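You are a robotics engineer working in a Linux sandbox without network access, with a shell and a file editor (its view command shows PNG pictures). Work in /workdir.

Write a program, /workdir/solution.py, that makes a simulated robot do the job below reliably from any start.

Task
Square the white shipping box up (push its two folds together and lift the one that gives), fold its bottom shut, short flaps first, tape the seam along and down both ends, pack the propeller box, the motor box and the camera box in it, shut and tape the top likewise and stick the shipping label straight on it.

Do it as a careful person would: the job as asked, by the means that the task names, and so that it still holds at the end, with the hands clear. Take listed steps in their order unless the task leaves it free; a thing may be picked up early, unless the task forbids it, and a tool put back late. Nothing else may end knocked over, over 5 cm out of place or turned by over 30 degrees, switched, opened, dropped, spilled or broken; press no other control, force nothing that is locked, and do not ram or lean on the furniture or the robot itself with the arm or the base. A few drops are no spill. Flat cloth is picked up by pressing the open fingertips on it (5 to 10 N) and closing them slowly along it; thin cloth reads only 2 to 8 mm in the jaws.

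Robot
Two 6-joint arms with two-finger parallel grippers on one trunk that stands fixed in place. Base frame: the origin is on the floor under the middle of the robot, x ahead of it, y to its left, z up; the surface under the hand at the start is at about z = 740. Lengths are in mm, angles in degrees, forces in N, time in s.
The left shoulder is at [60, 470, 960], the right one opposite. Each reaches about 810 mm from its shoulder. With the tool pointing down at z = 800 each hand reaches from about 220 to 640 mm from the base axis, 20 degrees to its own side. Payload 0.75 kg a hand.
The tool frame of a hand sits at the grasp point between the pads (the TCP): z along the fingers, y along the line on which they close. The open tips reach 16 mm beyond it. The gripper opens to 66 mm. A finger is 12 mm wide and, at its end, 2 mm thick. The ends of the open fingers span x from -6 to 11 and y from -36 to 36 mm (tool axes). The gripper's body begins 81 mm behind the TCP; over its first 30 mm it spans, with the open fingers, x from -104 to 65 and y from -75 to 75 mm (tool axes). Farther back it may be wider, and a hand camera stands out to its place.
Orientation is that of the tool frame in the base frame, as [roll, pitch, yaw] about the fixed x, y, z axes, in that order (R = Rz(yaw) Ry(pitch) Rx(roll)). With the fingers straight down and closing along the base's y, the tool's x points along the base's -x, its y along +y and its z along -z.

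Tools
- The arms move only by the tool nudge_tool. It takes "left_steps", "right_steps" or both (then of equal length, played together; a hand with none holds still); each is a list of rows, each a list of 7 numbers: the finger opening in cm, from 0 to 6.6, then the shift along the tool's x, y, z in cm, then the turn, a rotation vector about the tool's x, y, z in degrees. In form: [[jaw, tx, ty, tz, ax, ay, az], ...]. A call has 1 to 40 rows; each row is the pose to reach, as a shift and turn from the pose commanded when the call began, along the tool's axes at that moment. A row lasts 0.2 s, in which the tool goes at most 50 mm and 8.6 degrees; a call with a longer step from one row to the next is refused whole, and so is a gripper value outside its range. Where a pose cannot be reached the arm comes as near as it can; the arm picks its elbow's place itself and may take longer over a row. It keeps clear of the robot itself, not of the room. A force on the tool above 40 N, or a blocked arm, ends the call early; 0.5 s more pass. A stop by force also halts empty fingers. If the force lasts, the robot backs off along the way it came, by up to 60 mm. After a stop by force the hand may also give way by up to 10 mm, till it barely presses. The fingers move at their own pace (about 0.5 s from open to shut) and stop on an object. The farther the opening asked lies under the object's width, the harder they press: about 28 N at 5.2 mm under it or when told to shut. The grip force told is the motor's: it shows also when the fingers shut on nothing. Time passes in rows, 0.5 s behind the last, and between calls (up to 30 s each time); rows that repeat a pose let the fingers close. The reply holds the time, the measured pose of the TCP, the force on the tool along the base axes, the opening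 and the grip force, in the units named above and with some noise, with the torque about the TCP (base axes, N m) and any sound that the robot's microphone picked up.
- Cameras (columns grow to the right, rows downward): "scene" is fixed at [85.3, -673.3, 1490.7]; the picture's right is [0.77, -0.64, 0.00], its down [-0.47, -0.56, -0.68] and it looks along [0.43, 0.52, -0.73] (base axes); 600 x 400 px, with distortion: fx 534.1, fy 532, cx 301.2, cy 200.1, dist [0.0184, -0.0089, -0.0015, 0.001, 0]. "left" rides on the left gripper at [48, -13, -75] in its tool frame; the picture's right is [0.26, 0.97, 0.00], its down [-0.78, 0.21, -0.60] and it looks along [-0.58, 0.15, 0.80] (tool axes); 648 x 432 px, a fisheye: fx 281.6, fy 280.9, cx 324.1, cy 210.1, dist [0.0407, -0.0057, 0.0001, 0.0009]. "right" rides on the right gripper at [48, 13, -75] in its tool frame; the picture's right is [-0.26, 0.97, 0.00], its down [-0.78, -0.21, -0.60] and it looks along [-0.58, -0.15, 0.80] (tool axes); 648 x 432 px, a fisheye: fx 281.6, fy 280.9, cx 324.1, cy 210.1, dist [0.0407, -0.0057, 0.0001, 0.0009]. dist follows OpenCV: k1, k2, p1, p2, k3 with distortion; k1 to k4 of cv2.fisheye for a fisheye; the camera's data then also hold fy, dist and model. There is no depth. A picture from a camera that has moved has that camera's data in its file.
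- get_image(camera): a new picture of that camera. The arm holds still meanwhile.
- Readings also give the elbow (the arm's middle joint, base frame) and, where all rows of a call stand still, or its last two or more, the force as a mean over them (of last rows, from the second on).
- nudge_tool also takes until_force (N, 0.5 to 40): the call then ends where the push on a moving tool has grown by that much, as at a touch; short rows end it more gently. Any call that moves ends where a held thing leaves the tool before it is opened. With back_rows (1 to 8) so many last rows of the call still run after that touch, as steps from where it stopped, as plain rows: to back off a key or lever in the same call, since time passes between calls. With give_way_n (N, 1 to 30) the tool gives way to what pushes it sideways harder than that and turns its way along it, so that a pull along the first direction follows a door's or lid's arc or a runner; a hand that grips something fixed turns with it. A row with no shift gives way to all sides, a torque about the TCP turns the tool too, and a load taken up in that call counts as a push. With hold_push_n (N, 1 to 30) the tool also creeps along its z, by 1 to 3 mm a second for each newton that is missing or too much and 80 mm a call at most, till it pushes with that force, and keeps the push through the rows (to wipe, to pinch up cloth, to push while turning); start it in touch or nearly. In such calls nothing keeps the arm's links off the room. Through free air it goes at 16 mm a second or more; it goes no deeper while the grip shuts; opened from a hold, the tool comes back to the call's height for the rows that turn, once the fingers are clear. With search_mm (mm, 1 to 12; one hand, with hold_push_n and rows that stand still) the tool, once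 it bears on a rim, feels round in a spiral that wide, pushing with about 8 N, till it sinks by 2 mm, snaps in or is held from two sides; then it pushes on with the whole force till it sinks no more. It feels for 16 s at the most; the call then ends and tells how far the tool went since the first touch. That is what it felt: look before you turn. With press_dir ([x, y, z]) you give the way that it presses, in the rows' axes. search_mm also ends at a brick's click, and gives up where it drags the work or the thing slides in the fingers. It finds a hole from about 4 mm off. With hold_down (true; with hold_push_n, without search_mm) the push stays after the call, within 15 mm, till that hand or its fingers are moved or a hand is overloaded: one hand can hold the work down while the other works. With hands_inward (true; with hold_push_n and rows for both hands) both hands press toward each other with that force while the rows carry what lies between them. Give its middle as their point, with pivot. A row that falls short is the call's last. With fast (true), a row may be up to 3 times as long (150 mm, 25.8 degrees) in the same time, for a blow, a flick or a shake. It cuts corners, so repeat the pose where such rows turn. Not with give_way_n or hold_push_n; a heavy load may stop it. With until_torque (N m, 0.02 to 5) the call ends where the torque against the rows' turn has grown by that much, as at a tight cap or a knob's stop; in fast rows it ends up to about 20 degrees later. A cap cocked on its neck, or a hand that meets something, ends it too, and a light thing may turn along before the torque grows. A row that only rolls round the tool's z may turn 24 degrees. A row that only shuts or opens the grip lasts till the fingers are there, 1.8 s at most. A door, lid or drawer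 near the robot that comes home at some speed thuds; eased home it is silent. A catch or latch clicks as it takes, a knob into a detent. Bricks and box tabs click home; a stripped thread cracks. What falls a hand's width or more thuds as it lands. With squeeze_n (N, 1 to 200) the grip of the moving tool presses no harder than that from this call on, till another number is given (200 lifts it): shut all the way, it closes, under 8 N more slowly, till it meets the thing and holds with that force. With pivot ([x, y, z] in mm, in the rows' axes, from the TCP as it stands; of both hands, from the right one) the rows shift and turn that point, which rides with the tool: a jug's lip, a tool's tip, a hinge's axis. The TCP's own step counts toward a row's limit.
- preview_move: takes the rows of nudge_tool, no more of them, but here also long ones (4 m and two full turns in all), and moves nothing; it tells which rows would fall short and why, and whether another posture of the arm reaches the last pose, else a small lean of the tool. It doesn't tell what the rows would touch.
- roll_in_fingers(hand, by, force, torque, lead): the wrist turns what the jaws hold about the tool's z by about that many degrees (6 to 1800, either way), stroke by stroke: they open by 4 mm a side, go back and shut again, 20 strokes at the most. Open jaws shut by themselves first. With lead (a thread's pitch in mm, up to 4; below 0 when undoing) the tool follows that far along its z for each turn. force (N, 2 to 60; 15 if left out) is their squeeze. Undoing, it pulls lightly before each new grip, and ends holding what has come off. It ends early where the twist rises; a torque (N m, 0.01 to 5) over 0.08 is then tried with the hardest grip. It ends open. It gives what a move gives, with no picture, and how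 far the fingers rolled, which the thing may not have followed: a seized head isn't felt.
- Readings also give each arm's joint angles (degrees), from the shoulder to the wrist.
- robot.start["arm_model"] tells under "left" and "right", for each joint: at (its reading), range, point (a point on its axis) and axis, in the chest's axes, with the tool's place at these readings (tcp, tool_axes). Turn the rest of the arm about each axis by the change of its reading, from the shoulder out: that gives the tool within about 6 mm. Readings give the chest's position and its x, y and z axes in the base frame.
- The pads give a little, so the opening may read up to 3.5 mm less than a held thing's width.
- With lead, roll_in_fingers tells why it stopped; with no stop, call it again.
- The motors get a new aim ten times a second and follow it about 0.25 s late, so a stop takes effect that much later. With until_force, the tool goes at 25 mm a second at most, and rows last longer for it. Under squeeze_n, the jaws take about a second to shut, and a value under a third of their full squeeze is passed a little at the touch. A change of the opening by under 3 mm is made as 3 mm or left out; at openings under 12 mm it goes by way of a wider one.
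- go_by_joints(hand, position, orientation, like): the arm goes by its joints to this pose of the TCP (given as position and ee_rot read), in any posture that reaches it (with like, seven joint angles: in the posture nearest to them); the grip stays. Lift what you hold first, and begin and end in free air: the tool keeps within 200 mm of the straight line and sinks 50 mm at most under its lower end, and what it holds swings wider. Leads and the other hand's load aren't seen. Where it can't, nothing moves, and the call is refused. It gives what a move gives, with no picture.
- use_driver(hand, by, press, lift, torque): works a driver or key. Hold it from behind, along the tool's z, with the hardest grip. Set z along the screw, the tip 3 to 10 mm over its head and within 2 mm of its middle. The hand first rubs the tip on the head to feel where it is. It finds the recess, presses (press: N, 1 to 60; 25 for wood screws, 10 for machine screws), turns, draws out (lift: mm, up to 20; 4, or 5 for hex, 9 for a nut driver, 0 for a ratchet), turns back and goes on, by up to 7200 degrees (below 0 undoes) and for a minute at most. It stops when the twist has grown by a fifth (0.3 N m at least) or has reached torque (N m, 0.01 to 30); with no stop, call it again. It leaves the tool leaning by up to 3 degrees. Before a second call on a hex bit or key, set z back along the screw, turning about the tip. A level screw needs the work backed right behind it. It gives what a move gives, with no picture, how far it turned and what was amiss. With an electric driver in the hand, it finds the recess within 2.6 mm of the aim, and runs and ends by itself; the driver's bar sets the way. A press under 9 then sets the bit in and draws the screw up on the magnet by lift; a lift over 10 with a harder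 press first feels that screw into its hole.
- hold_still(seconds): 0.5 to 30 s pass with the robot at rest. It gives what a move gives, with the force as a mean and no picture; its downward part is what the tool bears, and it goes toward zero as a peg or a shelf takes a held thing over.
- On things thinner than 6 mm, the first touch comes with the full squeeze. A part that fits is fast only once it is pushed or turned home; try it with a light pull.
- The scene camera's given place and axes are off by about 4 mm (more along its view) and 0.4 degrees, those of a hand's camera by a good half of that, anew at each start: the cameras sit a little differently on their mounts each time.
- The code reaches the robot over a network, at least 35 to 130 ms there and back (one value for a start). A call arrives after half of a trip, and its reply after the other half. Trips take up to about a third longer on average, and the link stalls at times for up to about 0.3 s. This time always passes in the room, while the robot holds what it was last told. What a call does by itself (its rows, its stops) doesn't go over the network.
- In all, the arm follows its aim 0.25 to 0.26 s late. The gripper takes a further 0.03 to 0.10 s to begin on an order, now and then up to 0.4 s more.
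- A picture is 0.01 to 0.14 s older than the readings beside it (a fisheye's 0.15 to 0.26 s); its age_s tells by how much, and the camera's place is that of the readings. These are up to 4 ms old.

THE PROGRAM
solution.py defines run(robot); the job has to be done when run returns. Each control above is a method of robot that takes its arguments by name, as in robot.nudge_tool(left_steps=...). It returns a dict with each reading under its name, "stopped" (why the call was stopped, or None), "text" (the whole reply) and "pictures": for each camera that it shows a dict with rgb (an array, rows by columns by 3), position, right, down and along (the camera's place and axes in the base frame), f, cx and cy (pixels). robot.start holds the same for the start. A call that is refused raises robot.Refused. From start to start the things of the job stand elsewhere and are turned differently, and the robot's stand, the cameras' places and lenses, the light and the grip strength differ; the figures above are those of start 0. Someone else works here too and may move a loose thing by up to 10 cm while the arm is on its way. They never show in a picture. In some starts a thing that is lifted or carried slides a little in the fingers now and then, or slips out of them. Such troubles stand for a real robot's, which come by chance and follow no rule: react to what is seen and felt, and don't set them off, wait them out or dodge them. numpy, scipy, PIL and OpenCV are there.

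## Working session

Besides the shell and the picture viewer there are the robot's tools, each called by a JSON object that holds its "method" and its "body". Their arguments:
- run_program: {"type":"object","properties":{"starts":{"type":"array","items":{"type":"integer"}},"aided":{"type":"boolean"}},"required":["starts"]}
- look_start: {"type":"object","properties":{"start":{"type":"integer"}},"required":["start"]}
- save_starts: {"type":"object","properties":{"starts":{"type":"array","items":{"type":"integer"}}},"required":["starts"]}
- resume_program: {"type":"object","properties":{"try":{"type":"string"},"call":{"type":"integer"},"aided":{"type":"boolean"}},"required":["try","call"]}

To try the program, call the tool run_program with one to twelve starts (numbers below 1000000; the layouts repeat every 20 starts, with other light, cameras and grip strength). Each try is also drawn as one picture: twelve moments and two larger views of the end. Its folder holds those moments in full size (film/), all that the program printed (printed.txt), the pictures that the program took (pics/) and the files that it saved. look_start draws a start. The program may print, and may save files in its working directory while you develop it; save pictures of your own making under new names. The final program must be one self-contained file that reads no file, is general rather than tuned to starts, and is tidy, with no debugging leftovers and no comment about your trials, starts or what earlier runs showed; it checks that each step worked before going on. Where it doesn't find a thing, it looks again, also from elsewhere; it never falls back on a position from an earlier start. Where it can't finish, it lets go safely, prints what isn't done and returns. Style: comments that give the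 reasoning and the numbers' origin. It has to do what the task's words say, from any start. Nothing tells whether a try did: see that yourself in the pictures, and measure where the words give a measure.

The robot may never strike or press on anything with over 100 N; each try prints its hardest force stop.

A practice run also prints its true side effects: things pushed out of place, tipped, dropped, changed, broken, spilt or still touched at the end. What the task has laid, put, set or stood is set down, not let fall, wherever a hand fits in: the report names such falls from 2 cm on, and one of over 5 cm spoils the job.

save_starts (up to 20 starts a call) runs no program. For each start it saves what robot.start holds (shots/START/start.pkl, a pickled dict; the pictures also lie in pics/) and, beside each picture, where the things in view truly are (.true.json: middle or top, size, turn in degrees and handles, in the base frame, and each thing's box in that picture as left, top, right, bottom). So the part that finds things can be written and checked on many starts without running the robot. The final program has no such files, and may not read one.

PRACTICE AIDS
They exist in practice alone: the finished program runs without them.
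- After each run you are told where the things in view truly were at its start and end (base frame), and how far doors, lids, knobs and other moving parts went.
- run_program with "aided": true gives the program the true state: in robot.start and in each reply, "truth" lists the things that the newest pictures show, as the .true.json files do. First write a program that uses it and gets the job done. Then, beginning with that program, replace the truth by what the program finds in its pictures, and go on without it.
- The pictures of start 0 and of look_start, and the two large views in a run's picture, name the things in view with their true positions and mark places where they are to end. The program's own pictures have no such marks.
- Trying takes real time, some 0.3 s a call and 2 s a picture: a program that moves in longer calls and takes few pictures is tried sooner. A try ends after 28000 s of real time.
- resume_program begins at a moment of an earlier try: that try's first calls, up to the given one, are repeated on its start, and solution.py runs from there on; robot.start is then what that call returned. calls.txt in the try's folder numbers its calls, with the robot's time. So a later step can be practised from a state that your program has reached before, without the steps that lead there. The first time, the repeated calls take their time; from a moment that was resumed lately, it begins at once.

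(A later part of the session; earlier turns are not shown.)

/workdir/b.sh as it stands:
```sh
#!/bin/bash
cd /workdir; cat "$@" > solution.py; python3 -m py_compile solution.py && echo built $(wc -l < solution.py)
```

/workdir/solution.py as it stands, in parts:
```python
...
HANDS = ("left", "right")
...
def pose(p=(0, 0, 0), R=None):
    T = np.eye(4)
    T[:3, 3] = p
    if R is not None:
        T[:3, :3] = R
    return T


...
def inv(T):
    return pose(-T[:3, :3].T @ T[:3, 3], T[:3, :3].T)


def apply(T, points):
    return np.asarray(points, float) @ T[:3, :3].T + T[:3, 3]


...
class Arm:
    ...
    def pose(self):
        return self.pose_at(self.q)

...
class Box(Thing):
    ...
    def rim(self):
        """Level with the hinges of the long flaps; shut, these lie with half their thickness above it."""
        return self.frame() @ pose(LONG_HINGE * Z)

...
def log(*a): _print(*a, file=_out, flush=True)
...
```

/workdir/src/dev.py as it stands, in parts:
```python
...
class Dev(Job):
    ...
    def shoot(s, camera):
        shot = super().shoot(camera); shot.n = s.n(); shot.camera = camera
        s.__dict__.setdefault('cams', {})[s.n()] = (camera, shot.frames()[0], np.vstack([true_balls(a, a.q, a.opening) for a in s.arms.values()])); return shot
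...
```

View /workdir/runs/145_start44/film.png

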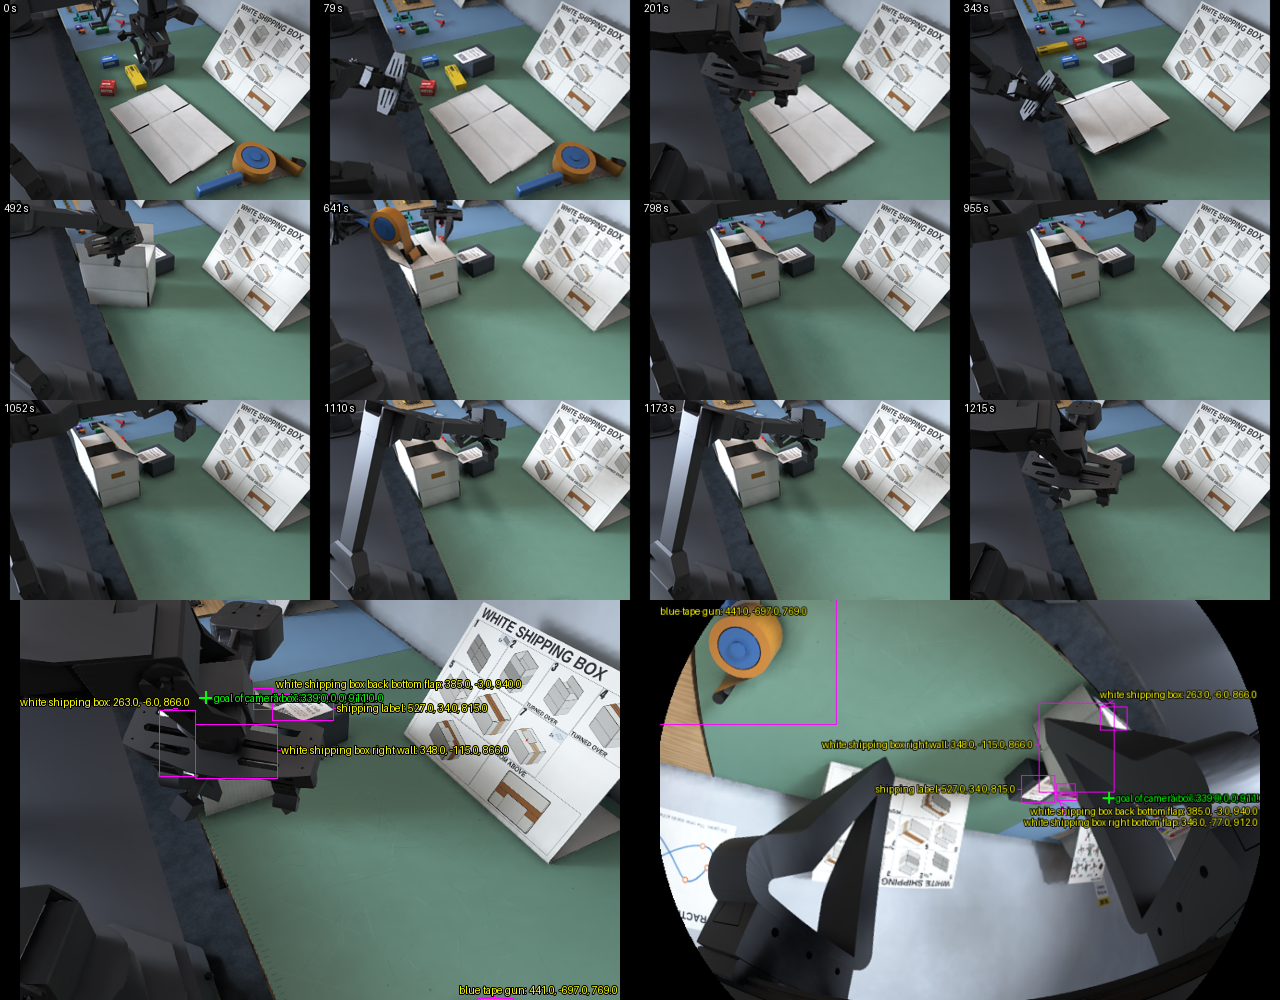

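```bash
cd /workdir; cat final/9job.py
```

```text
# ---------------------------------------------------------------------------------------------------------------
# The job

CREASED, HALF_SHUT, SHUT, FLARED = 86.0, 45.0, 90.0, -32.0    # where flaps rest after each treatment
SQUARING_PLACE, WORK_PLACE = vec(360, -60, 10), vec(360, -45, 48)    # near these, both arms reach the box best
TRIES = 8


class Job(Planner):
    def __init__(self, robot):
        super().__init__(robot)
        self.outcomes, self.gun_home, self.skew, self.aside = [], None, None, 9
        self.jams, self.jammed, self.taped, self.labelled = 0, False, set(), False

    def change_box(self, outcomes, action, *arguments):
        """Does something to the box, and looks which of the possible outcomes has come about. Gives the pictures."""
        self.handling, self.outcomes = self.box, [*outcomes, self.box.at()]
        self.do(action, self.box, *arguments)
        return self.look_at_box()

    def evidence(self, shots, guess, others):
        """Either way up the box has the same outline, but a seam that is known to be taped has to show its tape."""
        taped = isinstance(guess, Box) and guess.stance in self.taped
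        return super().evidence(shots, guess, others) + (1000 * (share(shots, guess.tape_track()[0][0], TAPE) - 0.4) if taped else 0)

    def look_at_box(self):
        outcomes, self.outcomes = self.outcomes, []
        return self.look(self.box, *outcomes)

    def make_room(self, work, around, transport, *details):
        """Sees to it that `work`, a function of the box that gives orders, has room: moves the box, parks the wares."""
        box = self.box
        # A box is set down a few mm off its aim; only a lack of room is worth moving it again.
        for need in (FAIR, 2, -1):
            room = self.room_for(work, box)
            there = room < need and self.site(work, box, around, transport, *details)
            if not there or self.room_for(work, there) < room + 3:
                break
            self.clear([(self.cleared(), transport, box, there, *details), *work(there)], there)
            self.change_box([there], transport, there, *details)
        self.clear(work(box), box)

    def gun_room(self, gun):
        return self.rehearse(self.space([self.gun]), SCANT, pick, gun, "right", GUN_GRASP).room

    def gun_spot(self):
        """The place farthest to the right at which the gun can be taken for taping."""
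        for y, x, turn in itertools.product(range(-700, -400, 20), range(400, 600, 20), (10, 0, 20, 30)):
            there = self.gun.at(x, y, turn, stance="plate")
            if self.inside_mat(np.vstack([corners for corners, _ in there.solids()])) > 0 and self.gun_room(there) > AMPLE:
                return there
        return self.gun_home

    def gun_is_ready(self):
        in_the_way = self.box.stance == "lying" and self.gun.where.value[1] > self.gun_spot().where.value[1] + 60
        return len(self.taped) == 2 or not in_the_way and self.gun_room(self.gun) > 0

    def gun_is_home(self):
        far, turned = gap(self.gun.frame(), self.gun_home.frame())
        return far < 25 and turned < 12

    def heaving_spot(self):
        """A place in the middle of the free mat where the hanging gun can be laid down."""
        gun, space = self.gun, self.space([self.gun])
        start = self.best(self.scant, space, heave, gun, None)
        for turn, x, y in itertools.product((10, 50, -30, 90, -90), (420, 380, 460), (-540, -480, -600)) if start else []:
            there = gun.at(x, y, turn, stance="plate")
            if self.inside_mat([there.where.value]) > 60 and self.best(min(FAIR, start.room - 3), space, heave, gun, there):
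                return there
        raise NoRoom("no room to turn the tape gun over")

    def move_gun(self, there):
        gun = self.handling = self.gun
        if gun.stance in ("roller", "roll"):
            self.do(topple, gun)
            gun.rest("plate")
        elif gun.stance == "plate" and self.best(self.scant, self.space([gun]), pick, gun, "right", PLAIN_GUN_GRASP):
            self.take(gun, "right", PLAIN_GUN_GRASP)
            self.lay(gun, there.frame())
        else:
            there = self.heaving_spot()
            self.do(heave, gun, there)
            gun.become(there)
        self.look(gun)

    def open_box(self):
        box, space = self.box, self.cleared()
        self.make_room(lambda b: [(space, open_up, b), (space, stand_up, b.at(corner=35), None)], box.where.value[:3], slide)
        self.change_box([box.at(corner=corner) for corner in (35, 25, 45, 14)], open_up)

    def stand_box(self):
        box, space = self.box, self.cleared()
        self.make_room(lambda b: [(space, stand_up, b, None)], box.where.value[:3], slide)

        def work(b):
            return [(space, carry, b, b.at(corner=90), 137)]

        there = self.site(work, box.at(corner=box.corner + 10, stance="on flaps"), SQUARING_PLACE, stand_up)
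        if not there:
            raise NoRoom("no room to stand the box up")
        self.clear([(space, stand_up, box, there), *work(there)], there)
        self.change_box([there, there.at(corner=box.corner), box.at(corner=2)], stand_up, there)

    def square_box(self):
        # Bent corners spring back by 47 degrees.
        box, space, bend = self.box, self.cleared(), 90 + 47 * np.sign(90 - self.box.corner)
        self.make_room(lambda b: [(space, carry, b, b.at(corner=90), bend)], SQUARING_PLACE, carry, None)
        self.change_box([box.at(corner=90), box.at(corner=80)], carry, box.at(corner=90), bend)

    def shutting(self, box, first=0):
        """The orders that shut the box's upper end, from the `first` on, and the one that gets it away afterwards."""
        space, shut = self.cleared(), box.at(flaps=SHUT)
        return [(space, crease, box, 22), (space, fold, box), (space, tape, box, self.gun),
                (space, flip, shut, self.aside) if box.stance == "on flaps" else (space, shove, shut, None)][first:]

    def crease_short_flaps(self):
        box = self.box
        self.make_room(self.shutting, WORK_PLACE, *((carry, None) if box.flaps.value[:2].max() < 12 else (shove,)))
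        outcomes = [box.at(flaps=[*short, *box.flaps.value[2:]]) for short in itertools.product((CREASED, 20), repeat=2)]
        self.change_box(outcomes, crease, max(12, 22 - 5 * self.jams))
        self.jammed = False

    def fold_long_flaps(self):
        box = self.box
        self.make_room(lambda b: self.shutting(b, 1), box.where.value[:3], shove)
        self.change_box([box.at(flaps=[CREASED, CREASED, *long]) for long in itertools.product((HALF_SHUT, 8), repeat=2)], fold)
        # Long flaps that both stay upright have jammed on short ones that stand too high. Those get a tighter pinch.
        self.jammed = box.flaps.value[2:].max() < 28
        self.jams += self.jammed

    def note_if_taped(self):
        """Only tape keeps the long flaps flat. Both ends are then looked at; if one cannot be, the tape's sound has to do."""
        box = self.box
        if box.flaps.value[2:].min() > 75:
            track = box.tape_track()
            shots = self.views([box.rim()[:3, 3]] * 2) + self.views(*zip(*[(points.mean(axis=0), heading(-outward)) for points, outward in track[1:]]))
            if min(share(shots, points, TAPE, outward, unseen=1) for points, outward in track) > 0.85:
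                self.taped.add(box.stance)

    def tape_seam(self):
        box, gun, place = self.box, self.gun, self.gun.frame()
        self.make_room(lambda b: self.shutting(b, 2), box.where.value[:3], shove)
        self.take(gun, "right", GUN_GRASP)
        self.hold("right", gun, GUN_GRASP)
        self.outcomes = [box.at(flaps=SHUT), box.at()]
        self.do(tape, box, gun)
        box.flaps.expect(SHUT)
        self.lay(gun, place)
        self.look_at_box()
        self.note_if_taped()

    def turn_over(self):
        box, space = self.box, self.cleared()

        def upright(b):
            return b.at(corner=180 - b.corner, stance="on bottom", flaps=0)

        self.make_room(lambda b: [(space, flip, b, self.aside), (space, carry, upright(b), None, None)], box.where.value[:3], shove)
        self.change_box([upright(box)], flip, self.aside)
        # Should it not have tipped, it is taken farther from its middle.
        self.aside += 4

    def packing(self, box):
        space = self.cleared()
        return [(space, flare, box)] * bool(box.flaps.value[2:].max() > -20) + [(space, stow, box, ware) for ware in self.wares if not ware.packed]

    def flare_long_flaps(self):
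        box = self.box
        self.make_room(self.packing, WORK_PLACE, carry, None)
        self.change_box([box.at(flaps=[0, 0, *long]) for long in itertools.product((FLARED, -10), repeat=2)], flare)

    def pack(self, ware):
        self.make_room(self.packing, WORK_PLACE, carry, None)
        grasps = self.grasps(self.space([ware]), self.scant, ware)
        if not grasps:
            raise NoRoom(f"no room to pick up the {ware.name}")
        self.take(ware, *grasps[0])
        self.do(stow, self.box, ware)
        if not self.note_if_packed(ware, [self.shoot("left")]):
            raise Hindered(f"the {ware.name} is not to be seen in the box")
        self.look_at_box()

    def note_if_packed(self, ware, shots):
        """The smallest ware covers 8 percent of the box's floor."""
        ware.packed = share(shots, self.box.floor_points(), ware.shapes[0][1]) > 0.03
        if ware.packed:
            self.things.remove(ware)
        return ware.packed

    def stick_label(self):
        box, label, space = self.box, self.label, self.cleared()
        if not label.holder:
            free = [box, label, self.feeder, *self.wares]
            self.skew = next((skew for skew in (-30, -15, 0, -45) if self.best(FAIR, self.space(free), peel, label, skew)), -30)
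            self.make_room(lambda b: [(self.space(free, [b]), peel, label, self.skew), (space, stick, b, label, self.skew)], box.where.value[:3], shove)
            self.handling = label
            self.do(peel, label, self.skew, touching=[self.feeder])
        shots = self.change_box([], stick, label, self.skew)
        # The label hides the tape on its side of the seam.
        self.labelled = share(shots, apply(box.rim(), [(x, y, CARD) for x in (4, 10) for y in range(-40, 41, 10)]), TAPE) < 0.2
        if self.labelled:
            self.things.remove(label)

    def steps(self):
        """Each step with the test of whether it is done."""
        box, turned = self.box, self.box.stance == "on bottom"
        short, long = box.flaps.value[:2], box.flaps.value[2:]

        def shutting(end, stance, past):
            return [(f"fold the {end}'s short flaps", past or stance in self.taped or short.min() > 70 and not self.jammed, self.crease_short_flaps),
                    (f"fold the {end}'s long flaps", past or stance in self.taped or long.min() > 28, self.fold_long_flaps),
                    (f"tape the {end}", past or stance in self.taped, self.tape_seam)]

        return [("lay the tape gun ready", self.gun_is_ready(), lambda: self.move_gun(self.gun_spot())),
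                ("open the flat box", box.stance != "lying" or box.corner > 18, self.open_box),
                ("stand the box bottom up", box.stance != "lying", self.stand_box),
                ("square the box", turned or short.min() > 70 or abs(box.corner - 90) < 4, self.square_box),
                *shutting("bottom", "on flaps", turned),
                ("turn the box over", turned, self.turn_over),
                ("bend the long top flaps out", turned and (long.max() < -20 or self.wares[-1].packed), self.flare_long_flaps),
                *((f"pack the {ware.name}", ware.packed, functools.partial(self.pack, ware)) for ware in self.wares),
                *((name, turned and done, act) for name, done, act in shutting("top", "on bottom", False)),
                ("stick the label on", self.labelled, self.stick_label),
                ("put the tape gun back", self.gun_is_home(), lambda: self.move_gun(self.gun_home))]

    def let_go(self):
        """Draws both hands back from whatever they touch, and puts back what they hold."""
        for arm in self.arms.values():
            if arm.held and arm.opening < arm.held.width - 8:
                arm.held.set_free()
        self.grip(**{h: min(OPEN, arm.opening + 12) for h, arm in self.arms.items() if not arm.held})
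        # The tape gun goes far enough for its tape to be cut, while the left hand still holds the box down.
        for h, arm in reversed(self.arms.items()):
            arm.goal = arm.pose
            if self.space().gap(self.balls(h)) < 10:
                away = shifted(arm.goal, (130 if arm.held is self.gun else 60) * unit(Z - 0.5 * arm.goal[:3, 2]))
                if self.rehearse(Space(self.fixed), SCANT, lambda bot: bot.travel(**{h: away})).room > SCANT:
                    self.move(**{h: away}, step=6)
        if self.handling.holder and self.handling is not self.label:
            self.lay(self.handling, self.handling.at().frame())

    def recover(self):
        """After a hindrance: lets go, and looks how far the step has got and where the thing that it handled now is."""
        self.let_go()
        thing, shots = self.handling, self.look_at_box()
        if thing in self.wares and self.box.stance == "on bottom" and self.note_if_packed(thing, shots):
            return
        if thing is not self.box and not thing.holder:
            # The job can go on until the thing is needed again.
            with contextlib.suppress(GiveUp):
                self.look(thing)
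        if self.box.stance not in self.taped:
            self.note_if_taped()

    def attempt(self, name, act):
        self.handling = self.box
        for action in (act, self.recover, self.recover):
            try:
                return action()
            except Hindered as why:
                print(f"While trying to {name}: {why}.")
                # The rehearsals err on the safe side by a centimetre.
                self.scant -= 4 * isinstance(why, NoRoom)
        raise GiveUp(f"could not {name}")

    def work(self):
        """Always takes the first step that is not done, so that one that has come undone is done again."""
        tries = collections.Counter()
        while True:
            name, act = next(((name, act) for name, done, act in self.steps() if not done), (None, None))
            if not name:
                return
            if not tries[name]:
                self.scant, self.doubted = SCANT, []
            tries[name] += 1
            if tries[name] > TRIES:
                raise GiveUp(f"could not {name}")
            self.attempt(name, act)

    def run(self):
        try:
            self.take_over()
            self.survey()
            self.gun_home = self.gun.at()
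            self.work()
            print("The box is packed, taped and labelled.")
        except (GiveUp, Hindered) as why:
            undone = [name for name, done, _ in self.steps() if not done] if self.gun_home else ["everything"]
            print(f"Giving up: {why}. Not done: {'; '.join(undone)}.")
            with contextlib.suppress(Hindered):
                self.let_go()
        with contextlib.suppress(Hindered):
            self.travel(**REST)


def run(robot):
    Job(robot).run()
```

```bash
cd /workdir; cat final/8plan.py
```

```text
# ---------------------------------------------------------------------------------------------------------------
# Planning. The arms reach little, so each stage of the work has its own place, found by rehearsing it there.
# An order is (space, action, arguments...); the space holds what the action must not touch.

AMPLE, FAIR, SCANT = 16.0, 8.0, -4.0    # room that ends a search; that needs no better place; that will do at a pinch

# The ways in which an action can be done, the plainest first.
WAYS = {
    slide: [((along, *left), right) for along in (0, -45, 45, -90) for left in ((36, -90, 90), (24, -90, 90), (40, -60, 0), (40, -30, 0))
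            for right in ((0, 0, 1), (0, 0, -1), (0, -12, 1), (45, 0, 1))],
    stand_up: [(1,), (-1,)],
    carry: [(slants,) for slants in itertools.product((0, 20, -20), repeat=2)],
    crease: [(slants,) for slants in itertools.product((12, 22, 2), repeat=2)],
    fold: [(swings,) for swings in itertools.product((35, 50, 20), repeat=2)],
    topple: list(itertools.product((15, 40, -10), (0, 180, 90, 270))),
    heave: [(along, facing, slant, drag) for along in (-120, -80) for drag in (0, 100, 200) for slant in (0, 25, -25) for facing in (-1, 1)],
    tape: list(itertools.product((66,), (0, 25, -25))),
    flip: list(itertools.product((50, 40), (-30, -45))),
    shove: list(itertools.product((0, 90), (55, 42, 65), (-30, -45, 30))),
    flare: [(slants,) for slants in itertools.product((12, 24, 0), repeat=2)],
    stick: [(0,), (-30,), (30,)],
}


class Planner(Looker):
    def __init__(self, robot):
        super().__init__(robot)
        self.handling, self.scant = self.box, SCANT

    def best(self, need, space, action, *arguments):
        """The rehearsal of an order's roomiest way, or None if no way has more room than `need`."""
        best = None
        for way in WAYS.get(action, [()]):
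            rehearsal = self.rehearse(space, need, action, *arguments, *way)
            if rehearsal.room > need:
                best, need = rehearsal, rehearsal.room + 2
                best.way = way
                if need > AMPLE:
                    break
        return best

    def room(self, need, orders):
        """The least room that the orders have, or `need` if they have no more than that."""
        least = AMPLE
        for order in orders:
            best = self.best(need, *order)
            if not best:
                return need
            least = min(least, best.room)
        return least

    def do(self, action, thing, *arguments, touching=()):
        best = self.best(self.scant, self.space([thing, *touching]), action, thing, *arguments)
        if not best:
            raise NoRoom(f"no room to {action.__name__.replace('_', ' ')} the {thing.name}")
        action(self, thing, *arguments, *best.way)

    def take(self, thing, *how):
        self.handling = thing
        self.do(pick, thing, *how)

    def lay(self, thing, place):
        """A thing that has turned in the fingers may have to be laid down farther from the robot."""
        order = put, thing, thing.holder.hand, inv(thing.in_hand)
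        places = (shifted(place, x * X) for x in (0, 30, 60, 90))
        self.do(*order, next((T for T in places if self.best(self.scant, self.space(), *order, T)), place))
        self.handling = self.box

    def cleared(self):
        """The space that the box would have if the wares were out of its way."""
        return self.space([self.box, *self.wares])

    def room_for(self, work, box, need=-99):
        """The room of the orders that `work` gives for this box. A corner may stand out over the table's edge a little."""
        support = self.inside_mat(box.footing()) + 62
        return min(support, self.room(need, work(box))) if support > need else need

    def site(self, work, model, around, transport, *details):
        """A copy of `model` at the place where `work` has most room and to which `transport` can bring the box.

        A coarse grid is searched from `around` outward, then the best place is improved by random steps.
        """
        space, box = self.cleared(), self.box
        start = self.best(self.scant, space, transport, box, None, *details)
        if not start:
            return None
        # Getting there need be no roomier than setting out.
        allowance = 2 + max(0, AMPLE - start.room)
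        best, most, scale = model.at(*around), -60, vec(3, 3, 1)

        def places():
            grid = vec(*itertools.product(range(-6, 7), range(-5, 6), range(-3, 4))) * 9 * scale
            yield from around + grid[np.linalg.norm(grid / scale, axis=1).argsort()]
            for reach in np.geomspace(8, 1.5, 250):
                yield best.where.value[:3] + reach * scale * self.chance.normal(size=3)

        for place in places():
            there = model.at(*place)
            need = most + 0.5
            room = self.room_for(work, there, need)
            way = room > need and self.best(max(need - allowance, min(need, self.scant)), space, transport, box, there, *details)
            if way:
                best, most = there, min(room, way.room + allowance * (way.room > self.scant))
                if most >= AMPLE:
                    break
        return best if most > self.scant else None

    def grasps(self, space, need, ware, hand="left", slants=(22,), offs=(None,), skews=(0,)):
        """The ways (hand, grasp) to pick up the ware with more room than `need`, the roomiest and plainest first."""
        turns = range(0, 360, 90 if ware.size[0] == ware.width else 180)
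        ways = [(hand, ware_grasp(ware, turn, slant, off, skew)) for skew in skews for off in offs for slant in slants for turn in turns]
        rooms = [min(self.rehearse(space, need, pick, ware, *way).room, AMPLE) for way in ways]
        return [ways[k] for k in np.argsort(np.negative(rooms), kind="stable") if rooms[k] > need]

    def any_grasps(self, space, ware):
        """A few ways for each hand. Odd grasps are taken only where plain ones have little room."""
        end = (ware.size[0] - 46) / 2
        plain, odd = ((0, 22, 40), (0,)), ((0, 22, 40, -20, 55), (0, end, -end))
        # Set more askew, or farther from the ware's near end, a finger would come down on its edge.
        askew = (0, 22, 40, 55), (-end,), (14, -14)
        for need, variety in [(FAIR, plain), *itertools.product((FAIR, 3, self.scant), (odd, askew))]:
            yield [way for hand in HANDS for way in self.grasps(space, need, ware, hand, *variety)[:3]]

    def clear(self, orders, box):
        """Parks the wares that lie in the way of the orders, or that could not be picked up once the box is like `box`."""
        swept = np.vstack([balls for order in orders for balls in self.best(-np.inf, *order).swept])
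        for _ in range(2 * len(self.wares)):
            if not any(self.park(ware, swept, box) for ware in self.wares if not ware.packed):
                return

    def park(self, ware, swept, box):
        """Moves the ware, if need be, to a place on the far left from which it can be packed. Tells whether it did."""
        now, then = self.space([ware]), self.space([ware, self.box], [box])
        low = swept[swept[:, 2] - swept[:, 3] < TABLE + 60]

        def merit(x, y, *_):
            clearance = (np.hypot(low[:, 0] - x, low[:, 1] - y) - low[:, 3]).min(initial=999) - ware.size[0] / 2
            return min(clearance, AMPLE) + 0.2 * y

        packable = self.grasps(then, 0, ware)
        if packable and Space(ware.blocks()).gap(swept) > FAIR:
            return False
        least = merit(*ware.where.value) + 10 if packable else -np.inf
        spots = [spot for spot in itertools.product(range(230, 520, 20), range(-60, 440, 20)) if self.inside_mat([spot]) > 20]
        spots = sorted((spot for spot in spots if merit(*spot) > least), key=lambda spot: -merit(*spot))
        for ways in self.any_grasps(now, ware):
            # What only the right hand can take, it may just pass on to the left one.
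            spaces = [then] + [now] * all(hand == "right" for hand, _ in ways)
            for space, spot, turn in itertools.product(spaces if ways else [], spots, range(0, 360, 45)):
                there = ware.at(*spot, turn)
                if self.inside_mat(there.solids()[0][0]) < 0 or now.gap(moved(there.frame(), ware.own_balls)) < 20:
                    continue
                for way in ways:
                    if self.rehearse(now, AMPLE, put, ware, *way, there.frame()).room > AMPLE and self.grasps(space, FAIR, there):
                        self.take(ware, *way)
                        self.lay(ware, there.frame())
                        return True
        return False
```

```bash
cd /workdir; grep -n "^def \|^class " final/6acts.py; sed -n '/^def roller_pose\|^GUN_GRASP/,/^class Clasp/p' final/6acts.py | head -150
```

```text
13:def both(function, *arguments):
17:def pick(bot, thing, hand, grasp):
36:def put(bot, thing, hand, grasp, place):
51:def slide(bot, box, target, left_way, right_way):
79:def open_up(bot, box):
120:def stand_up(bot, box, target, facing):
150:def carry(bot, box, target, bend, slants):
174:def crease(bot, box, opening, slants):
199:def fold(bot, box, swings):
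228:def topple(bot, gun, slant, spin):
244:def heave(bot, gun, target, along, facing, slant, drag):
274:def tape(bot, box, gun, steepest, swing):
352:class Clasp:
390:def flip(bot, box, aside, *way):
408:def shove(bot, box, target, turn, *way):
422:def flare(bot, box, slants):
446:def ware_grasp(ware, turn, slant=22, off=None, skew=0):
452:def stow(bot, box, ware):
472:def label_grasp(skew, bend):
478:def peel(bot, label, skew):
497:def stick(bot, box, label, skew, swing):
GUN_GRASP, PLAIN_GUN_GRASP = pose([-44, -17, 4], axes_zx(lean(0, 35), X)), pose([-40, -17, 4], axes_zx(-Z, -X))


def topple(bot, gun, slant, spin):
    """Pushes over a gun that stands on edge, so that it lies on its plate. It tips by itself after 25 degrees.

    Pushed level, it only slides; so the fingertip rises with it on an arc about the plate's lower edge.
    """
    azimuth = heading(-gun.frame()[:3, 2])
    edge = pose([*apply(gun.frame(), [35, 7, -26])[:2], TABLE], rz(azimuth))

    def at_roll(angle, out=0, up=0):
        return edge @ tip_at(ry(angle) @ [-52 - out, 0, 82] + up * Z, lean(0, slant), rz(spin) @ X)

    bot.jaws(right=0)
    bot.travel(left=REST["left"], right=at_roll(0, 22, 60))
    bot.move(right=[at_roll(0, 22)] + [at_roll(angle) for angle in range(0, 51, 10)] + [at_roll(50, up=60)], step=6)


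def heave(bot, gun, target, along, facing, slant, drag):
    """Raises the gun by the handle till it hangs, and lays it down as `target`. It turns between the pads meanwhile, so it
    can change sides. The head is dragged by `drag` if the arm does not reach over it.

    The pads' friction holds the hanging gun some 15 degrees off plumb. It has to lean the new way before it touches down.
    """
    def at_handle(lying, angle, slant=0, drag=0, up=0):
        frame = lying.frame()
        R = rz(heading(frame[:, 0])) @ ry(-slant) @ axes_zx(-Z, facing * np.sign(frame[2, 2]) * X)
        T = frame @ lying.raised(angle, drag * (1 - cos(angle)))
        bot.sweep(moved(T, gun.own_balls))
        return pose(apply(T, [along, -17, 0]) + up * Z - R @ [3.5, 0, 8], R)

    bot.jaws(right=44)
    bot.travel(left=REST["left"])
    bot.arrive(gun, right=at_handle(gun, 0, slant, up=75))
    bot.settle("right")
    bot.move(right=at_handle(gun, 0, slant), step=10)
    bot.grip(right=0)
    bot.move(right=[at_handle(gun, 75 * s, slant * (1 - s), drag, 40 * (s == 1)) for s in np.linspace(0.1, 1, 10)], step=15)
    if target:
        bot.bear("right", gun, inv(gun.frame() @ gun.raised(75)) @ at_handle(gun, 75))
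        bot.travel(right=at_handle(target, 75, up=40))
        bot.move(right=at_handle(target, 75, 42, up=40))
        bot.release("right")
        bot.move(right=[at_handle(target, 75 * s, 20 + 22 * s) for s in np.linspace(1, 0, 10)], step=15)
        bot.grip(right=44)
        bot.move(right=at_handle(target, 0, 20, up=70), step=12)


def tape(bot, box, gun, steepest, swing):
    """Rolls the tape up one end, along the seam and down the other end, while the left hand keeps the flaps shut.

    Tape sticks where the roller presses with some 6 N. The gun is always drawn, never pushed, or it would jam.
    """
    rim = box.rim()

    def roller(y, z, pitch):
        """At pitch 0 the handle points up; with more it leans the way that the gun goes."""
        return rim @ pose([0, y, z], np.column_stack([-Z, -Y, -X]) @ rz(pitch)) @ pose(-gun.tip) @ grasp

    def roller_at():
        return apply(inv(rim) @ bot.pose("right") @ inv(grasp), gun.tip)

    def roll(rows):
        """Each row holds the roller's axis (y, z), the gun's pitch, the push (y, z) and the length of a step."""
        for y, z, pitch, push_y, push_z, step in rows:
            bot.move(right=roller(y, z, pitch), push={"right": rim[:3, :3] @ [0, push_y, push_z]}, step=step, turn=3, wait=int(abs(push_y) > 6))

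    def along_wall(side, first, last):
        """Feels for an end wall and rolls along it, harder each time until tape is heard to rip off the roll."""
        for push in (8, 9.5, 11):
            roll([(side * 132, *first, 0, 0, 4), (side * 121, *first, -side * 7, 0, 4)])
            inside = roller_at()[1] - side * 5
            roll([(inside, *first, -side * push, 0, 4)])
            if abs(roller_at()[1]) < 100:
                raise Hindered("the box gives way to the tape gun")
            bot.listen()
            roll([(inside, *last, -side * push, -side * 3, 4)])
            if bot.heard("rip"):
                return
            roll([(side * 132, *last, 0, 0, 5)])

    def on_seam(height):
        return rim @ tip_at([0, 85, height], lean(-90, 38), Y, -2)

    def beside_seam(height):
        return rim @ tip_at([62, 10, height], lean(180 + swing, 48), rz(swing) @ X, -2)

    def checked_grasp():
        held = bot.hold("right", gun, GUN_GRASP)
        if (np.array(gap(held, GUN_GRASP)) > [12, 13]).any():
            raise Hindered("the tape gun has slid in the fingers")
        return held

    grasp = checked_grasp()
    bot.jaws(left=62)
    bot.arrive(box, left=on_seam(85))
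    bot.move(left=on_seam(62))
    bot.settle("left")
    bot.move(left=on_seam(25), step=8, push={"left": -14 * Z})
    bot.jaws(left=40)
    bot.move(left=on_seam(CARD), step=5, push={"left": -20 * Z})
    bot.travel(right=roller(-150, -42, -10))
    grasp = checked_grasp()
    bot.move(right=roller(-150, -42, -10))
    bot.settle("right")
    along_wall(-1, (-42, -10), (0, -5))
    roll([(-120, 16, 8, 5, 0, 4), (-110, 16, 15, 2, -2, 4), (-105, 12, 17, 3, -7, 4), (-62, 12, 20, 3, -7, 5)])
    # The tape now holds the flaps, and the left hand clears the seam. It goes on holding the box down.
    bot.move(left=on_seam(30), step=8)
    bot.jaws(left=30)
    bot.move(left=beside_seam(40))
    bot.move(left=beside_seam(CARD), step=8, push={"left": -20 * Z})
    # The gun rocks in the jaws by 4 degrees either way. So the roller rides 5 mm higher on the lid than is read, and
    # once it has dropped over the far edge, which is felt for, it hangs 10 mm lower and farther out.
    roll([(85, 11, 25, 3, -8, 6), (104, 8, 55, 2, -8, 6)])
    level = roller_at()[2]
    for y in range(108, 144, 4):
        roll([(y, 8, 55, 0, -8, 2)])
        if roller_at()[2] < level - 5:
            break
    along_wall(1, (-2, steepest), (-48, steepest))
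    # Drawn away from the box, the tape tightens over the blade and is cut.
    roll([(132, -48, steepest, 0, 0, 5), (130, -20, steepest, 0, 0, 3), (134, 30, 45, 0, 0, 5), (134, 110, 25, 0, 0, 8)])
    bot.move(left=beside_seam(40), step=12)


class Clasp:
```

```bash
cd /workdir; cat src/watch_tape.py; cat r.sh; sed -n 300,365p runs/145_start44/calls.txt | cut -c1-150
```

```text
_do, _move = Dev.do, Dev.move
def do_(s, action, thing, *a, **k):
    s.watching = action.__name__ == 'tape'
    try: _do(s, action, thing, *a, **k)
    finally: s.watching = False
def move_(s, **k):
    r = _move(s, **k)
    if getattr(s, 'watching', False) and 'right' in k:
        a = s.arms['right']; B = inv(s.box.rim()); at = lambda T: apply(B @ T @ s.gun.in_hand, s.gun.tip)
        extra = ''
        if at(a.goal)[1] < PIC_Y:
            shot = s.shoot('right'); g = copy.copy(s.gun); g.slip = Unknown([6, 1.5, 6, 6, 8, 6], s.__dict__.get('last_slip', np.zeros(6))); fit([shot], [g], reaches=WIDE); s.last_slip = g.slip.value.copy()
            D = GUN_GRASP @ nudged(g.slip.value) @ g.in_hand
            extra = 'true %s slid %s rot %s' % (apply(B @ g.frame(), g.tip)[1:], (apply(D, GUN_GRASP[:3, 3]) - GUN_GRASP[:3, 3])[::2], logr(D[:3, :3])[1:])
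        log('    w', s.n(), 'goal', at(a.goal).round()[1:], 'at', at(a.pose)[1:], 'gap %.1f %.0fN'%(s.reply['right_finger_gap'],s.reply['right_grip_force']), s.robot.heard, extra); s.robot.heard = []
    return r
PIC_Y = -100
Dev.do, Dev.move = do_, move_
#!/bin/bash
# r.sh [run call [stop_at]]: dev build
cd /workdir; : > /tmp/r.py
[ -n "$1" ] && [ "$1" != - ] && echo "RESUME = ('$(basename $(ls -d runs/$1*|head -1))', $2)" >> /tmp/r.py
[ -n "$3" ] && echo "STOP_AT = \"$3\"" >> /tmp/r.py
./b.sh final/*.py src/dev.py /tmp/r.py $EXTRA
300 530.1 s nudge_tool
301 530.9 s nudge_tool
302 531.8 s nudge_tool
303 533.2 s nudge_tool
304 533.3 s get_image
305 538.4 s nudge_tool
306 538.5 s get_image
307 538.6 s get_image
308 539.9 s nudge_tool
309 543.6 s nudge_tool
310 543.6 s get_image
311 543.8 s get_image
312 544.9 s nudge_tool
313 545.7 s nudge_tool
314 546.5 s nudge_tool
315 547.3 s nudge_tool
316 548.1 s nudge_tool
317 548.9 s nudge_tool
318 550.7 s nudge_tool
319 552.5 s nudge_tool
320 562.0 s nudge_tool
321 564.8 s nudge_tool
322 564.9 s get_image
323 566.0 s nudge_tool
324 566.8 s nudge_tool
325 567.6 s nudge_tool
326 569.2 s nudge_tool
327 570.6 s nudge_tool
328 571.8 s nudge_tool
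329 575.2 s nudge_tool
330 576.6 s nudge_tool
331 579.8 s nudge_tool
332 581.2 s nudge_tool
333 582.4 s nudge_tool
334 585.8 s nudge_tool
335 587.2 s nudge_tool
336 590.4 s nudge_tool
337 591.8 s nudge_tool
338 593.0 s nudge_tool
339 596.5 s nudge_tool
340 597.9 s nudge_tool
341 601.5 s nudge_tool
342 603.9 s nudge_tool
343 605.3 s nudge_tool
344 608.1 s nudge_tool
345 609.7 s nudge_tool
346 613.7 s nudge_tool
347 615.5 s nudge_tool
348 621.7 s nudge_tool
349 626.2 s nudge_tool
350 627.2 s nudge_tool
351 628.2 s nudge_tool
352 629.2 s nudge_tool
353 630.2 s nudge_tool
354 631.2 s nudge_tool
355 632.2 s nudge_tool
356 633.2 s nudge_tool
357 634.2 s nudge_tool
358 635.2 s nudge_tool
359 637.8 s nudge_tool
360 639.2 s nudge_tool
361 641.0 s nudge_tool
362 643.1 s nudge_tool
363 648.3 s nudge_tool
364 651.1 s nudge_tool
365 651.3 s get_image
```

```bash
cd /workdir; cat src/watch.py; cat src/dev.py; cat > /tmp/y.py <<'EOF'
PIC_Y = 200
_move2 = Dev.move
def move2_(s, **k):
    r = _move2(s, **k)
    if getattr(s, 'watching', False):
        s.shoot('scene')
        t = {x['name']: x for x in s.robot.truth} if hasattr(s.robot,'truth') else {}
    return r
Dev.move = move2_
EOF
EXTRA="src/watch_tape.py /tmp/y.py" ./r.sh 145_start44 290 "turn the box over"; sed -i 's/^MAX_H *= *7/MAX_H = 1/' solution.py; grep -n "MAX_H" solution.py
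```

```text
# dev: after every move within the watched actions, take pictures and log the truth of the box
WATCH, CAMS_ = (), ('scene', 'left', 'right')
_do, _move = Dev.do, Dev.move
def do_(s, action, thing, *a, **k):
    s.watching = action.__name__ in WATCH
    try: _do(s, action, thing, *a, **k)
    finally: s.watching = False
def move_(s, **k):
    r = _move(s, **k)
    if getattr(s, 'watching', False):
        n = s.n()
        for c in CAMS_: s.shoot(c)
        t = s.robot.truth.get(WATCH_THING); 
        log('    w', n, *['%s %s d%s' % (h[0], s.arms[h].pose[:3, 3].round(), (s.arms[h].pose - s.arms[h].goal)[:3, 3].round()) for h in HANDS if h in k], {k: t.get(k) for k in ('centre', 'yaw', 'tilt')} if t and t['n'] > n else '')
    return r
WATCH_THING = 'white shipping box'
Dev.do, Dev.move = do_, move_


# ---- development only
import pickle, time, traceback
np.set_printoptions(precision=1, suppress=True, linewidth=220)
_out = open('out.txt', 'w'); _print = print
def log(*a): _print(*a, file=_out, flush=True)
MAX_H = 7; _h = []
def print(*a):
    _print(str(a[0])[:110]); log('PRINT', *a); _h.append(1)
    if len(_h) >= MAX_H and 'While' in a[0]: raise SystemExit
RESUME = None; VERB = False
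TRUE = {'shipping box': 'white shipping box', 'tape gun': 'blue tape gun'}
class Count:
    def __init__(s, r): s.r = r; s.start = r.start; s.n = 0; s.Refused = r.Refused; s.truth = {}; s.heard = []; s.t = 0
    def __getattr__(s, k):
        f = getattr(s.r, k)
        def g(**kw):
            s.n += 1
            try: r = f(**kw)
            except s.Refused as e: log('  call', s.n, k, 'REFUSED', str(e)[:150]); raise
            s.t = r.get('t', s.t)
            if k == 'get_image':
                for x in r.get('truth') or []: s.truth[x['name']] = dict(x, n=s.n)
                return r
            extra = [l for l in r.get('text', '').split('\n') if l and not l.startswith(('t:', 'left_', 'right_', 'chest', 'left joints', 'right joints', 'stopped in')) and 'stops so far' not in l]
            s.heard += ['%d:%s' % (s.n, l[7:30]) for l in extra if l.startswith('heard')]; extra = [l for l in extra if not l.startswith('heard')]
            if r.get('stopped') or extra: log('  call', s.n, 'STOP', (r.get('stopped') or '')[:100], [e[:120] for e in extra])
            return r
        return g
class Pick(pickle.Pickler):
    def persistent_id(s, o):
        if isinstance(o, Count): return 'robot'
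        if isinstance(o, type) and globals().get(o.__name__) is o: return o.__name__
class Unpick(pickle.Unpickler):
    def persistent_load(s, k): return None if k == 'robot' else globals()[k]
_share = share
def share(shots, points, colour, outward=None, unseen=0):
    v = _share(shots, points, colour, outward, unseen)
    if colour == MAT or v < 0.9: log('    share', colour, len(points), '%.2f' % v)
    return v
class Dev(Job):
    def views(s, targets, *a):
        shots = super().views(targets, *a)
        if a:
            rim = s.box.rim()
            log('    tape', *[''.join('.+#'[int(2.99 * _share(shots, apply(rim, [(x, side * 113.5, z) for x in (-9, 0, 9)]), TAPE, side * rim[:3, 1]))] for z in range(-2, -75, -5)) for side in (-1, 1)],
                ''.join('.+#'[int(2.99 * _share(shots, apply(rim, [(x, y, CARD) for x in (-9, 9)]), TAPE, Z))] for y in range(-108, 109, 6)),
                'facing', *['%.2f' % (unit(x.frames()[0][:3, 3] - t) @ rim[:3, 1]) for x, t in zip(shots[1:], targets)])
        return shots
    def n(s): return s.robot.n
    def shoot(s, camera):
        shot = super().shoot(camera); shot.n = s.n(); shot.camera = camera
        s.__dict__.setdefault('cams', {})[s.n()] = (camera, shot.frames()[0], np.vstack([true_balls(a, a.q, a.opening) for a in s.arms.values()])); return shot
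    def tell(s, thing):
        tr = s.robot.truth; fresh = lambda k: tr[k] if k in tr and tr[k]['n'] > s.n() - 4 else None
        if thing is s.box:
            a = ' '.join(''.join(w[0] for w in k.replace('white shipping ', '').split()[1:3]).upper() + '=%.0f' % v['now'] for k, v in sorted(tr.items()) if 'now' in v and fresh(k) and abs(v['now']) > 3)
            t = fresh('white shipping box'); off = ''
            if t:
                W = [T @ [CARD / 2, 0, 0, 1] for T in thing.frames()[6::3]]
                d = min((w[:3] - t['centre'] for w in W), key=np.linalg.norm); off = 'off %s yaw %s tilt %s' % (d, t.get('yaw'), t.get('tilt'))
            return '%s %s fl %s met %.2f | %s %s' % (thing.stance, thing.where.value, thing.flaps.value.round(), thing.met, off, a)
        t = fresh(next((k for k in tr if thing.name in k and (thing.name != 'label' or k.endswith('label'))), ''))
        T = thing.frame()
        return '%s %s %s %.1f met %.2f | %s' % (thing.name, thing.stance if thing.stances and thing.stance != list(thing.stances)[0] else '', T[:3, 3], heading(T[:, 0]), thing.met, 'off %s yaw %s tilt %s' % (T[:3, 3] - t['centre'], t.get('yaw'), t.get('tilt')) if t else '')
    def look(s, thing, *g):
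        shots = super().look(thing, *g)
        log('  ', s.n(), 'look', s.tell(thing)); s.dump(); return shots
    def arrive(s, thing, **poses):
        r = super().arrive(thing, **poses)
        if thing is not s.box and VERB: log('  ', s.n(), 'arrive', s.tell(thing))
        return r
    def hold(s, hand, thing, grasp):
        r = super().hold(hand, thing, grasp); D = inv(grasp) @ r
        if VERB or thing.met < 0.5 or (np.array(gap(grasp, r)) > [5, 5]).any(): log('  ', s.n(), 'hold', s.tell(thing), 'moved', D[:3, 3], logr(D[:3, :3]))
        return r
    def do(s, action, thing, *args, touching=()):
        b = s.best(-200, s.space([thing, *touching]), action, thing, *args); n = s.n()
        log(' ', n, action.__name__, thing.name[:6], *(['room %.0f' % b.room, b.way] if b else ['NO ROOM']), *[a.where.value for a in args if isinstance(a, Box)])
        if b and b.room < 4: why(s, s.space([thing, *touching]), action, thing, *args, *b.way, top=2, print=lambda *a: log('     ', *a))
        try: super().do(action, thing, *args, touching=touching)
        finally:
            if s.robot.heard: log('    heard', ' '.join(s.robot.heard)); s.robot.heard = []
    def dump(s): pickle.dump(s.__dict__.get('cams'), open('cams.pkl', 'wb'))
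    def attempt(s, name, act):
        with open('state%d.pkl' % s.n(), 'wb') as f: Pick(f).dump(s.__dict__)
        log('STEP', s.n(), name, 't=%.0f cpu=%.0f' % (s.robot.t, time.process_time()))
        if name == STOP_AT: raise SystemExit
        return super().attempt(name, act)
    def take_over(s):
        if not (RESUME and s.n() == RESUME[1]): super().take_over()
    def work(s):
        if RESUME: s.gun_home = s.home
        super().work()
    def survey(s):
        if RESUME: return
        super().survey()
        log('  survey', *['%.2f' % t.met for t in s.things[:6]], s.box.where.value, *[s.arms[h].errors.value[:6] for h in HANDS])
STOP_AT = None
exec(open('/workdir/tools/why.py').read())
def run(robot):
    if not RESUME: pickle.dump({k: v if k != 'pictures' else {c: {a: b for a, b in p.items() if a != 'rgb'} for c, p in v.items()} for k, v in robot.start.items()}, open('start.pkl', 'wb'))
    job = Dev.__new__(Dev) if RESUME else Dev(Count(robot))
    if RESUME:
        d = Unpick(open('/workdir/runs/%s/state%d.pkl' % RESUME, 'rb')).load(); d['robot'] = Count(robot); job.__dict__.update(dict(sounds=[], scant=SCANT, doubted=[], aside=9), **d); job.robot.n = RESUME[1]
        for a in job.arms.values(): a.jaw_sent = a.jaw
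        Dev.home = job.gun_home; upgrade(job)
    try: job.run()
    except SystemExit: pass
    except Exception: log(traceback.format_exc())
    job.dump(); log('END', job.n(), 't=%.0f cpu=%.0f' % (job.robot.t, time.process_time()))
def upgrade(job):
    for t in [job.gun, job.gun_home]:
        if t.stance is None: t.rest('plate')
    for w in job.wares:
        if w.stance is None: w.__dict__.update({k: v for k, v in Ware(w.name, tuple(int(x) for x in w.size), w.shapes[0][1], w.slot).__dict__.items() if k in ('colour', 'stances', 'stance')})
built 2595
2455:MAX_H = 1; _h = []
2458:    if len(_h) >= MAX_H and 'While' in a[0]: raise SystemExit
```

{"method": "resume_program", "body": {"try": "145_start44", "call": 290, "aided": true}}

```text
start 44: the program ran to its end; ended at 542 s after 21 calls; force stops 0; side effects: parcel gun is still touched; picture: runs/146_start44/film.png
truly, at the start (base frame, mm): white shipping box middle [436.0, -221.0, 742.0], turned -79.0 degrees; propeller box middle [444.0, -9.0, 755.0], turned -91.0 degrees; white shipping box inside top [392.0, -229.0, 818.0], turned -79.0 degrees; motor box middle [323.0, -36.0, 760.0], turned -28.0 degrees; camera box middle [382.0, 144.0, 757.0], turned -2.0 degrees; shipping label middle [527.0, 34.0, 815.0], turned -80.0 degrees; white shipping box back bottom flap middle [376.0, -384.0, 751.0], turned to 0.0 degrees (shut 90.0, open 0.0); white shipping box back wall middle [464.0, -368.0, 751.0], turned to 178.0 degrees (shut 90.0, open 0.0); white shipping box right bottom flap middle [387.0, -418.0, 744.0], turned to -0.0 degrees (shut 90.0, open 0.0); label feeder middle [553.0, 38.0, 777.0], turned -80.0 degrees; white shipping box front bottom flap middle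 [349.0, -237.0, 742.0], turned to 0.0 degrees (shut 90.0, open 0.0); white shipping box right wall middle [470.0, -403.0, 744.0], turned to 2.0 degrees (shut 90.0, open 0.0); white shipping box left bottom flap middle [346.0, -202.0, 748.0], turned to 0.0 degrees (shut 90.0, open 0.0); white shipping box left wall middle [430.0, -186.0, 748.0], turned to 2.0 degrees (shut 90.0, open 0.0); white shipping box back top flap middle [551.0, -352.0, 751.0], turned to 0.0 degrees (shut 90.0, open 0.0); white shipping box right top flap middle [554.0, -387.0, 744.0], turned to -0.0 degrees (shut 90.0, open 0.0)
truly, at the end (base frame, mm): white shipping box middle [332.0, -127.0, 866.0], turned -31.0 degrees; propeller box middle [341.0, 281.0, 755.0], turned 0.0 degrees; white shipping box inside top [371.0, -61.0, 911.0], turned -31.0 degrees; motor box middle [472.0, 280.0, 760.0], turned 0.0 degrees; camera box middle [382.0, 144.0, 757.0], turned -2.0 degrees; shipping label middle [527.0, 34.0, 815.0], turned -80.0 degrees; blue tape gun middle [443.0, -703.0, 929.0], turned 11.0 degrees; white shipping box left bottom flap middle [310.0, -26.0, 912.0], turned to 91.7 degrees (shut 90.0, open 0.0); white shipping box front bottom flap middle [346.0, -103.0, 943.0], turned to 46.4 degrees (shut 90.0, open 0.0); white shipping box left wall middle [278.0, -5.0, 866.0], turned to 87.4 degrees (shut 90.0, open 0.0); white shipping box back bottom flap middle [402.0, -22.0, 943.0], turned to 46.7 degrees (shut 90.0, open 0.0); white shipping box back wall middle [416.0, 2.0, 866.0], turned to 92.6 degrees (shut 90.0, open 0.0); white shipping box right bottom flap middle [438.0, -99.0, 913.0], turned to 90.1 degrees (shut 90.0, open 0.0); white shipping box left top flap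 middle [278.0, -5.0, 782.0], turned to 0.0 degrees (shut 90.0, open 0.0); white shipping box front top flap middle [332.0, -127.0, 778.0], turned to 0.2 degrees (shut 90.0, open 0.0); white shipping box right wall middle [470.0, -119.0, 866.0], turned to 87.4 degrees (shut 90.0, open 0.0)
truly, parts that move: white shipping box back bottom flap turns from 90 (shut) to 0 (open) degrees: 0 at the start, -1.5 to 90.3 on the way, 46.7 at the end; white shipping box back wall turns from 90 (shut) to 0 (open) degrees: 178 at the start, 49.1 to 178 on the way, 92.6 at the end; white shipping box right bottom flap turns from 90 (shut) to 0 (open) degrees: -0 at the start, -0.4 to 152.4 on the way, 90.1 at the end; white shipping box front bottom flap turns from 90 (shut) to 0 (open) degrees: 0 at the start, -1.5 to 90.3 on the way, 46.4 at the end; white shipping box right wall turns from 90 (shut) to 0 (open) degrees: 2 at the start, 2 to 130.9 on the way, 87.4 at the end; white shipping box left bottom flap turns from 90 (shut) to 0 (open) degrees: 0 at the start, -1.6 to 155.1 on the way, 91.7 at the end; white shipping box left wall turns from 90 (shut) to 0 (open) degrees: 2 at the start, 2 to 130.9 on the way, 87.4 at the end; white shipping box back top flap turns from 90 (shut) to 0 (open) degrees: 0 at the start, -0.1 to 1.9 on the way, 1 at the end
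```

```bash
cd /workdir; cat runs/146_start44/out.txt | cut -c1-220
```

```text
STEP 290 tape the bottom t=0 cpu=0
  290 pick tape g room 39 ()
  304 tape shippi room 22 (66, 0)
Traceback (most recent call last):
  File "solution.py", line 2556, in run
    try: job.run()
         ~~~~~~~^^
  File "solution.py", line 2435, in run
    self.work()
    ~~~~~~~~~^^
  File "solution.py", line 2542, in work
    super().work()
    ~~~~~~~~~~~~^^
  File "solution.py", line 2428, in work
    self.attempt(name, act)
    ~~~~~~~~~~~~^^^^^^^^^^^
  File "solution.py", line 2537, in attempt
    return super().attempt(name, act)
           ~~~~~~~~~~~~~~~^^^^^^^^^^^
  File "solution.py", line 2409, in attempt
    return action()
  File "solution.py", line 2296, in tape_seam
    self.do(tape, box, gun)
    ~~~~~~~^^^^^^^^^^^^^^^^
  File "solution.py", line 2572, in do_
    try: _do(s, action, thing, *a, **k)
         ~~~^^^^^^^^^^^^^^^^^^^^^^^^^^^
  File "solution.py", line 2529, in do
    try: super().do(action, thing, *args, touching=touching)
         ~~~~~~~~~~^^^^^^^^^^^^^^^^^^^^^^^^^^^^^^^^^^^^^^^^^
  File "solution.py", line 2046, in do
    action(self, thing, *arguments, *best.way)
    ~~~~~~^^^^^^^^^^^^^^^^^^^^^^^^^^^^^^^^^^^^
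  File "solution.py", line 1587, in tape
    bot.move(left=on_seam(62))
    ~~~~~~~~^^^^^^^^^^^^^^^^^^
  File "solution.py", line 2593, in move2_
    t = {x['name']: x for x in s.robot.truth} if hasattr(s.robot,'truth') else {}
         ~^^^^^^^^
TypeError: string indices must be integers, not 'str'

END 311 t=542 cpu=1
```

```bash
cd /workdir; cat > /tmp/y.py <<'EOF'
PIC_Y = 200
_move2 = Dev.move
def move2_(s, **k):
    r = _move2(s, **k)
    if getattr(s, 'watching', False):
        n = s.n(); s.shoot('scene'); t = s.robot.truth.get('white shipping box')
        log('      b', n, [h for h in HANDS if h in k], t and (t['centre'], t.get('yaw'), t.get('tilt')), 'left', apply(inv(s.box.rim()), s.arms['left'].pose[:3, 3]))
    return r
Dev.move = move2_
EOF
EXTRA="src/watch_tape.py /tmp/y.py" ./r.sh 145_start44 290 "turn the box over"; sed -i 's/^MAX_H *= *7/MAX_H = 1/' solution.py
```

```text
built 2595
```

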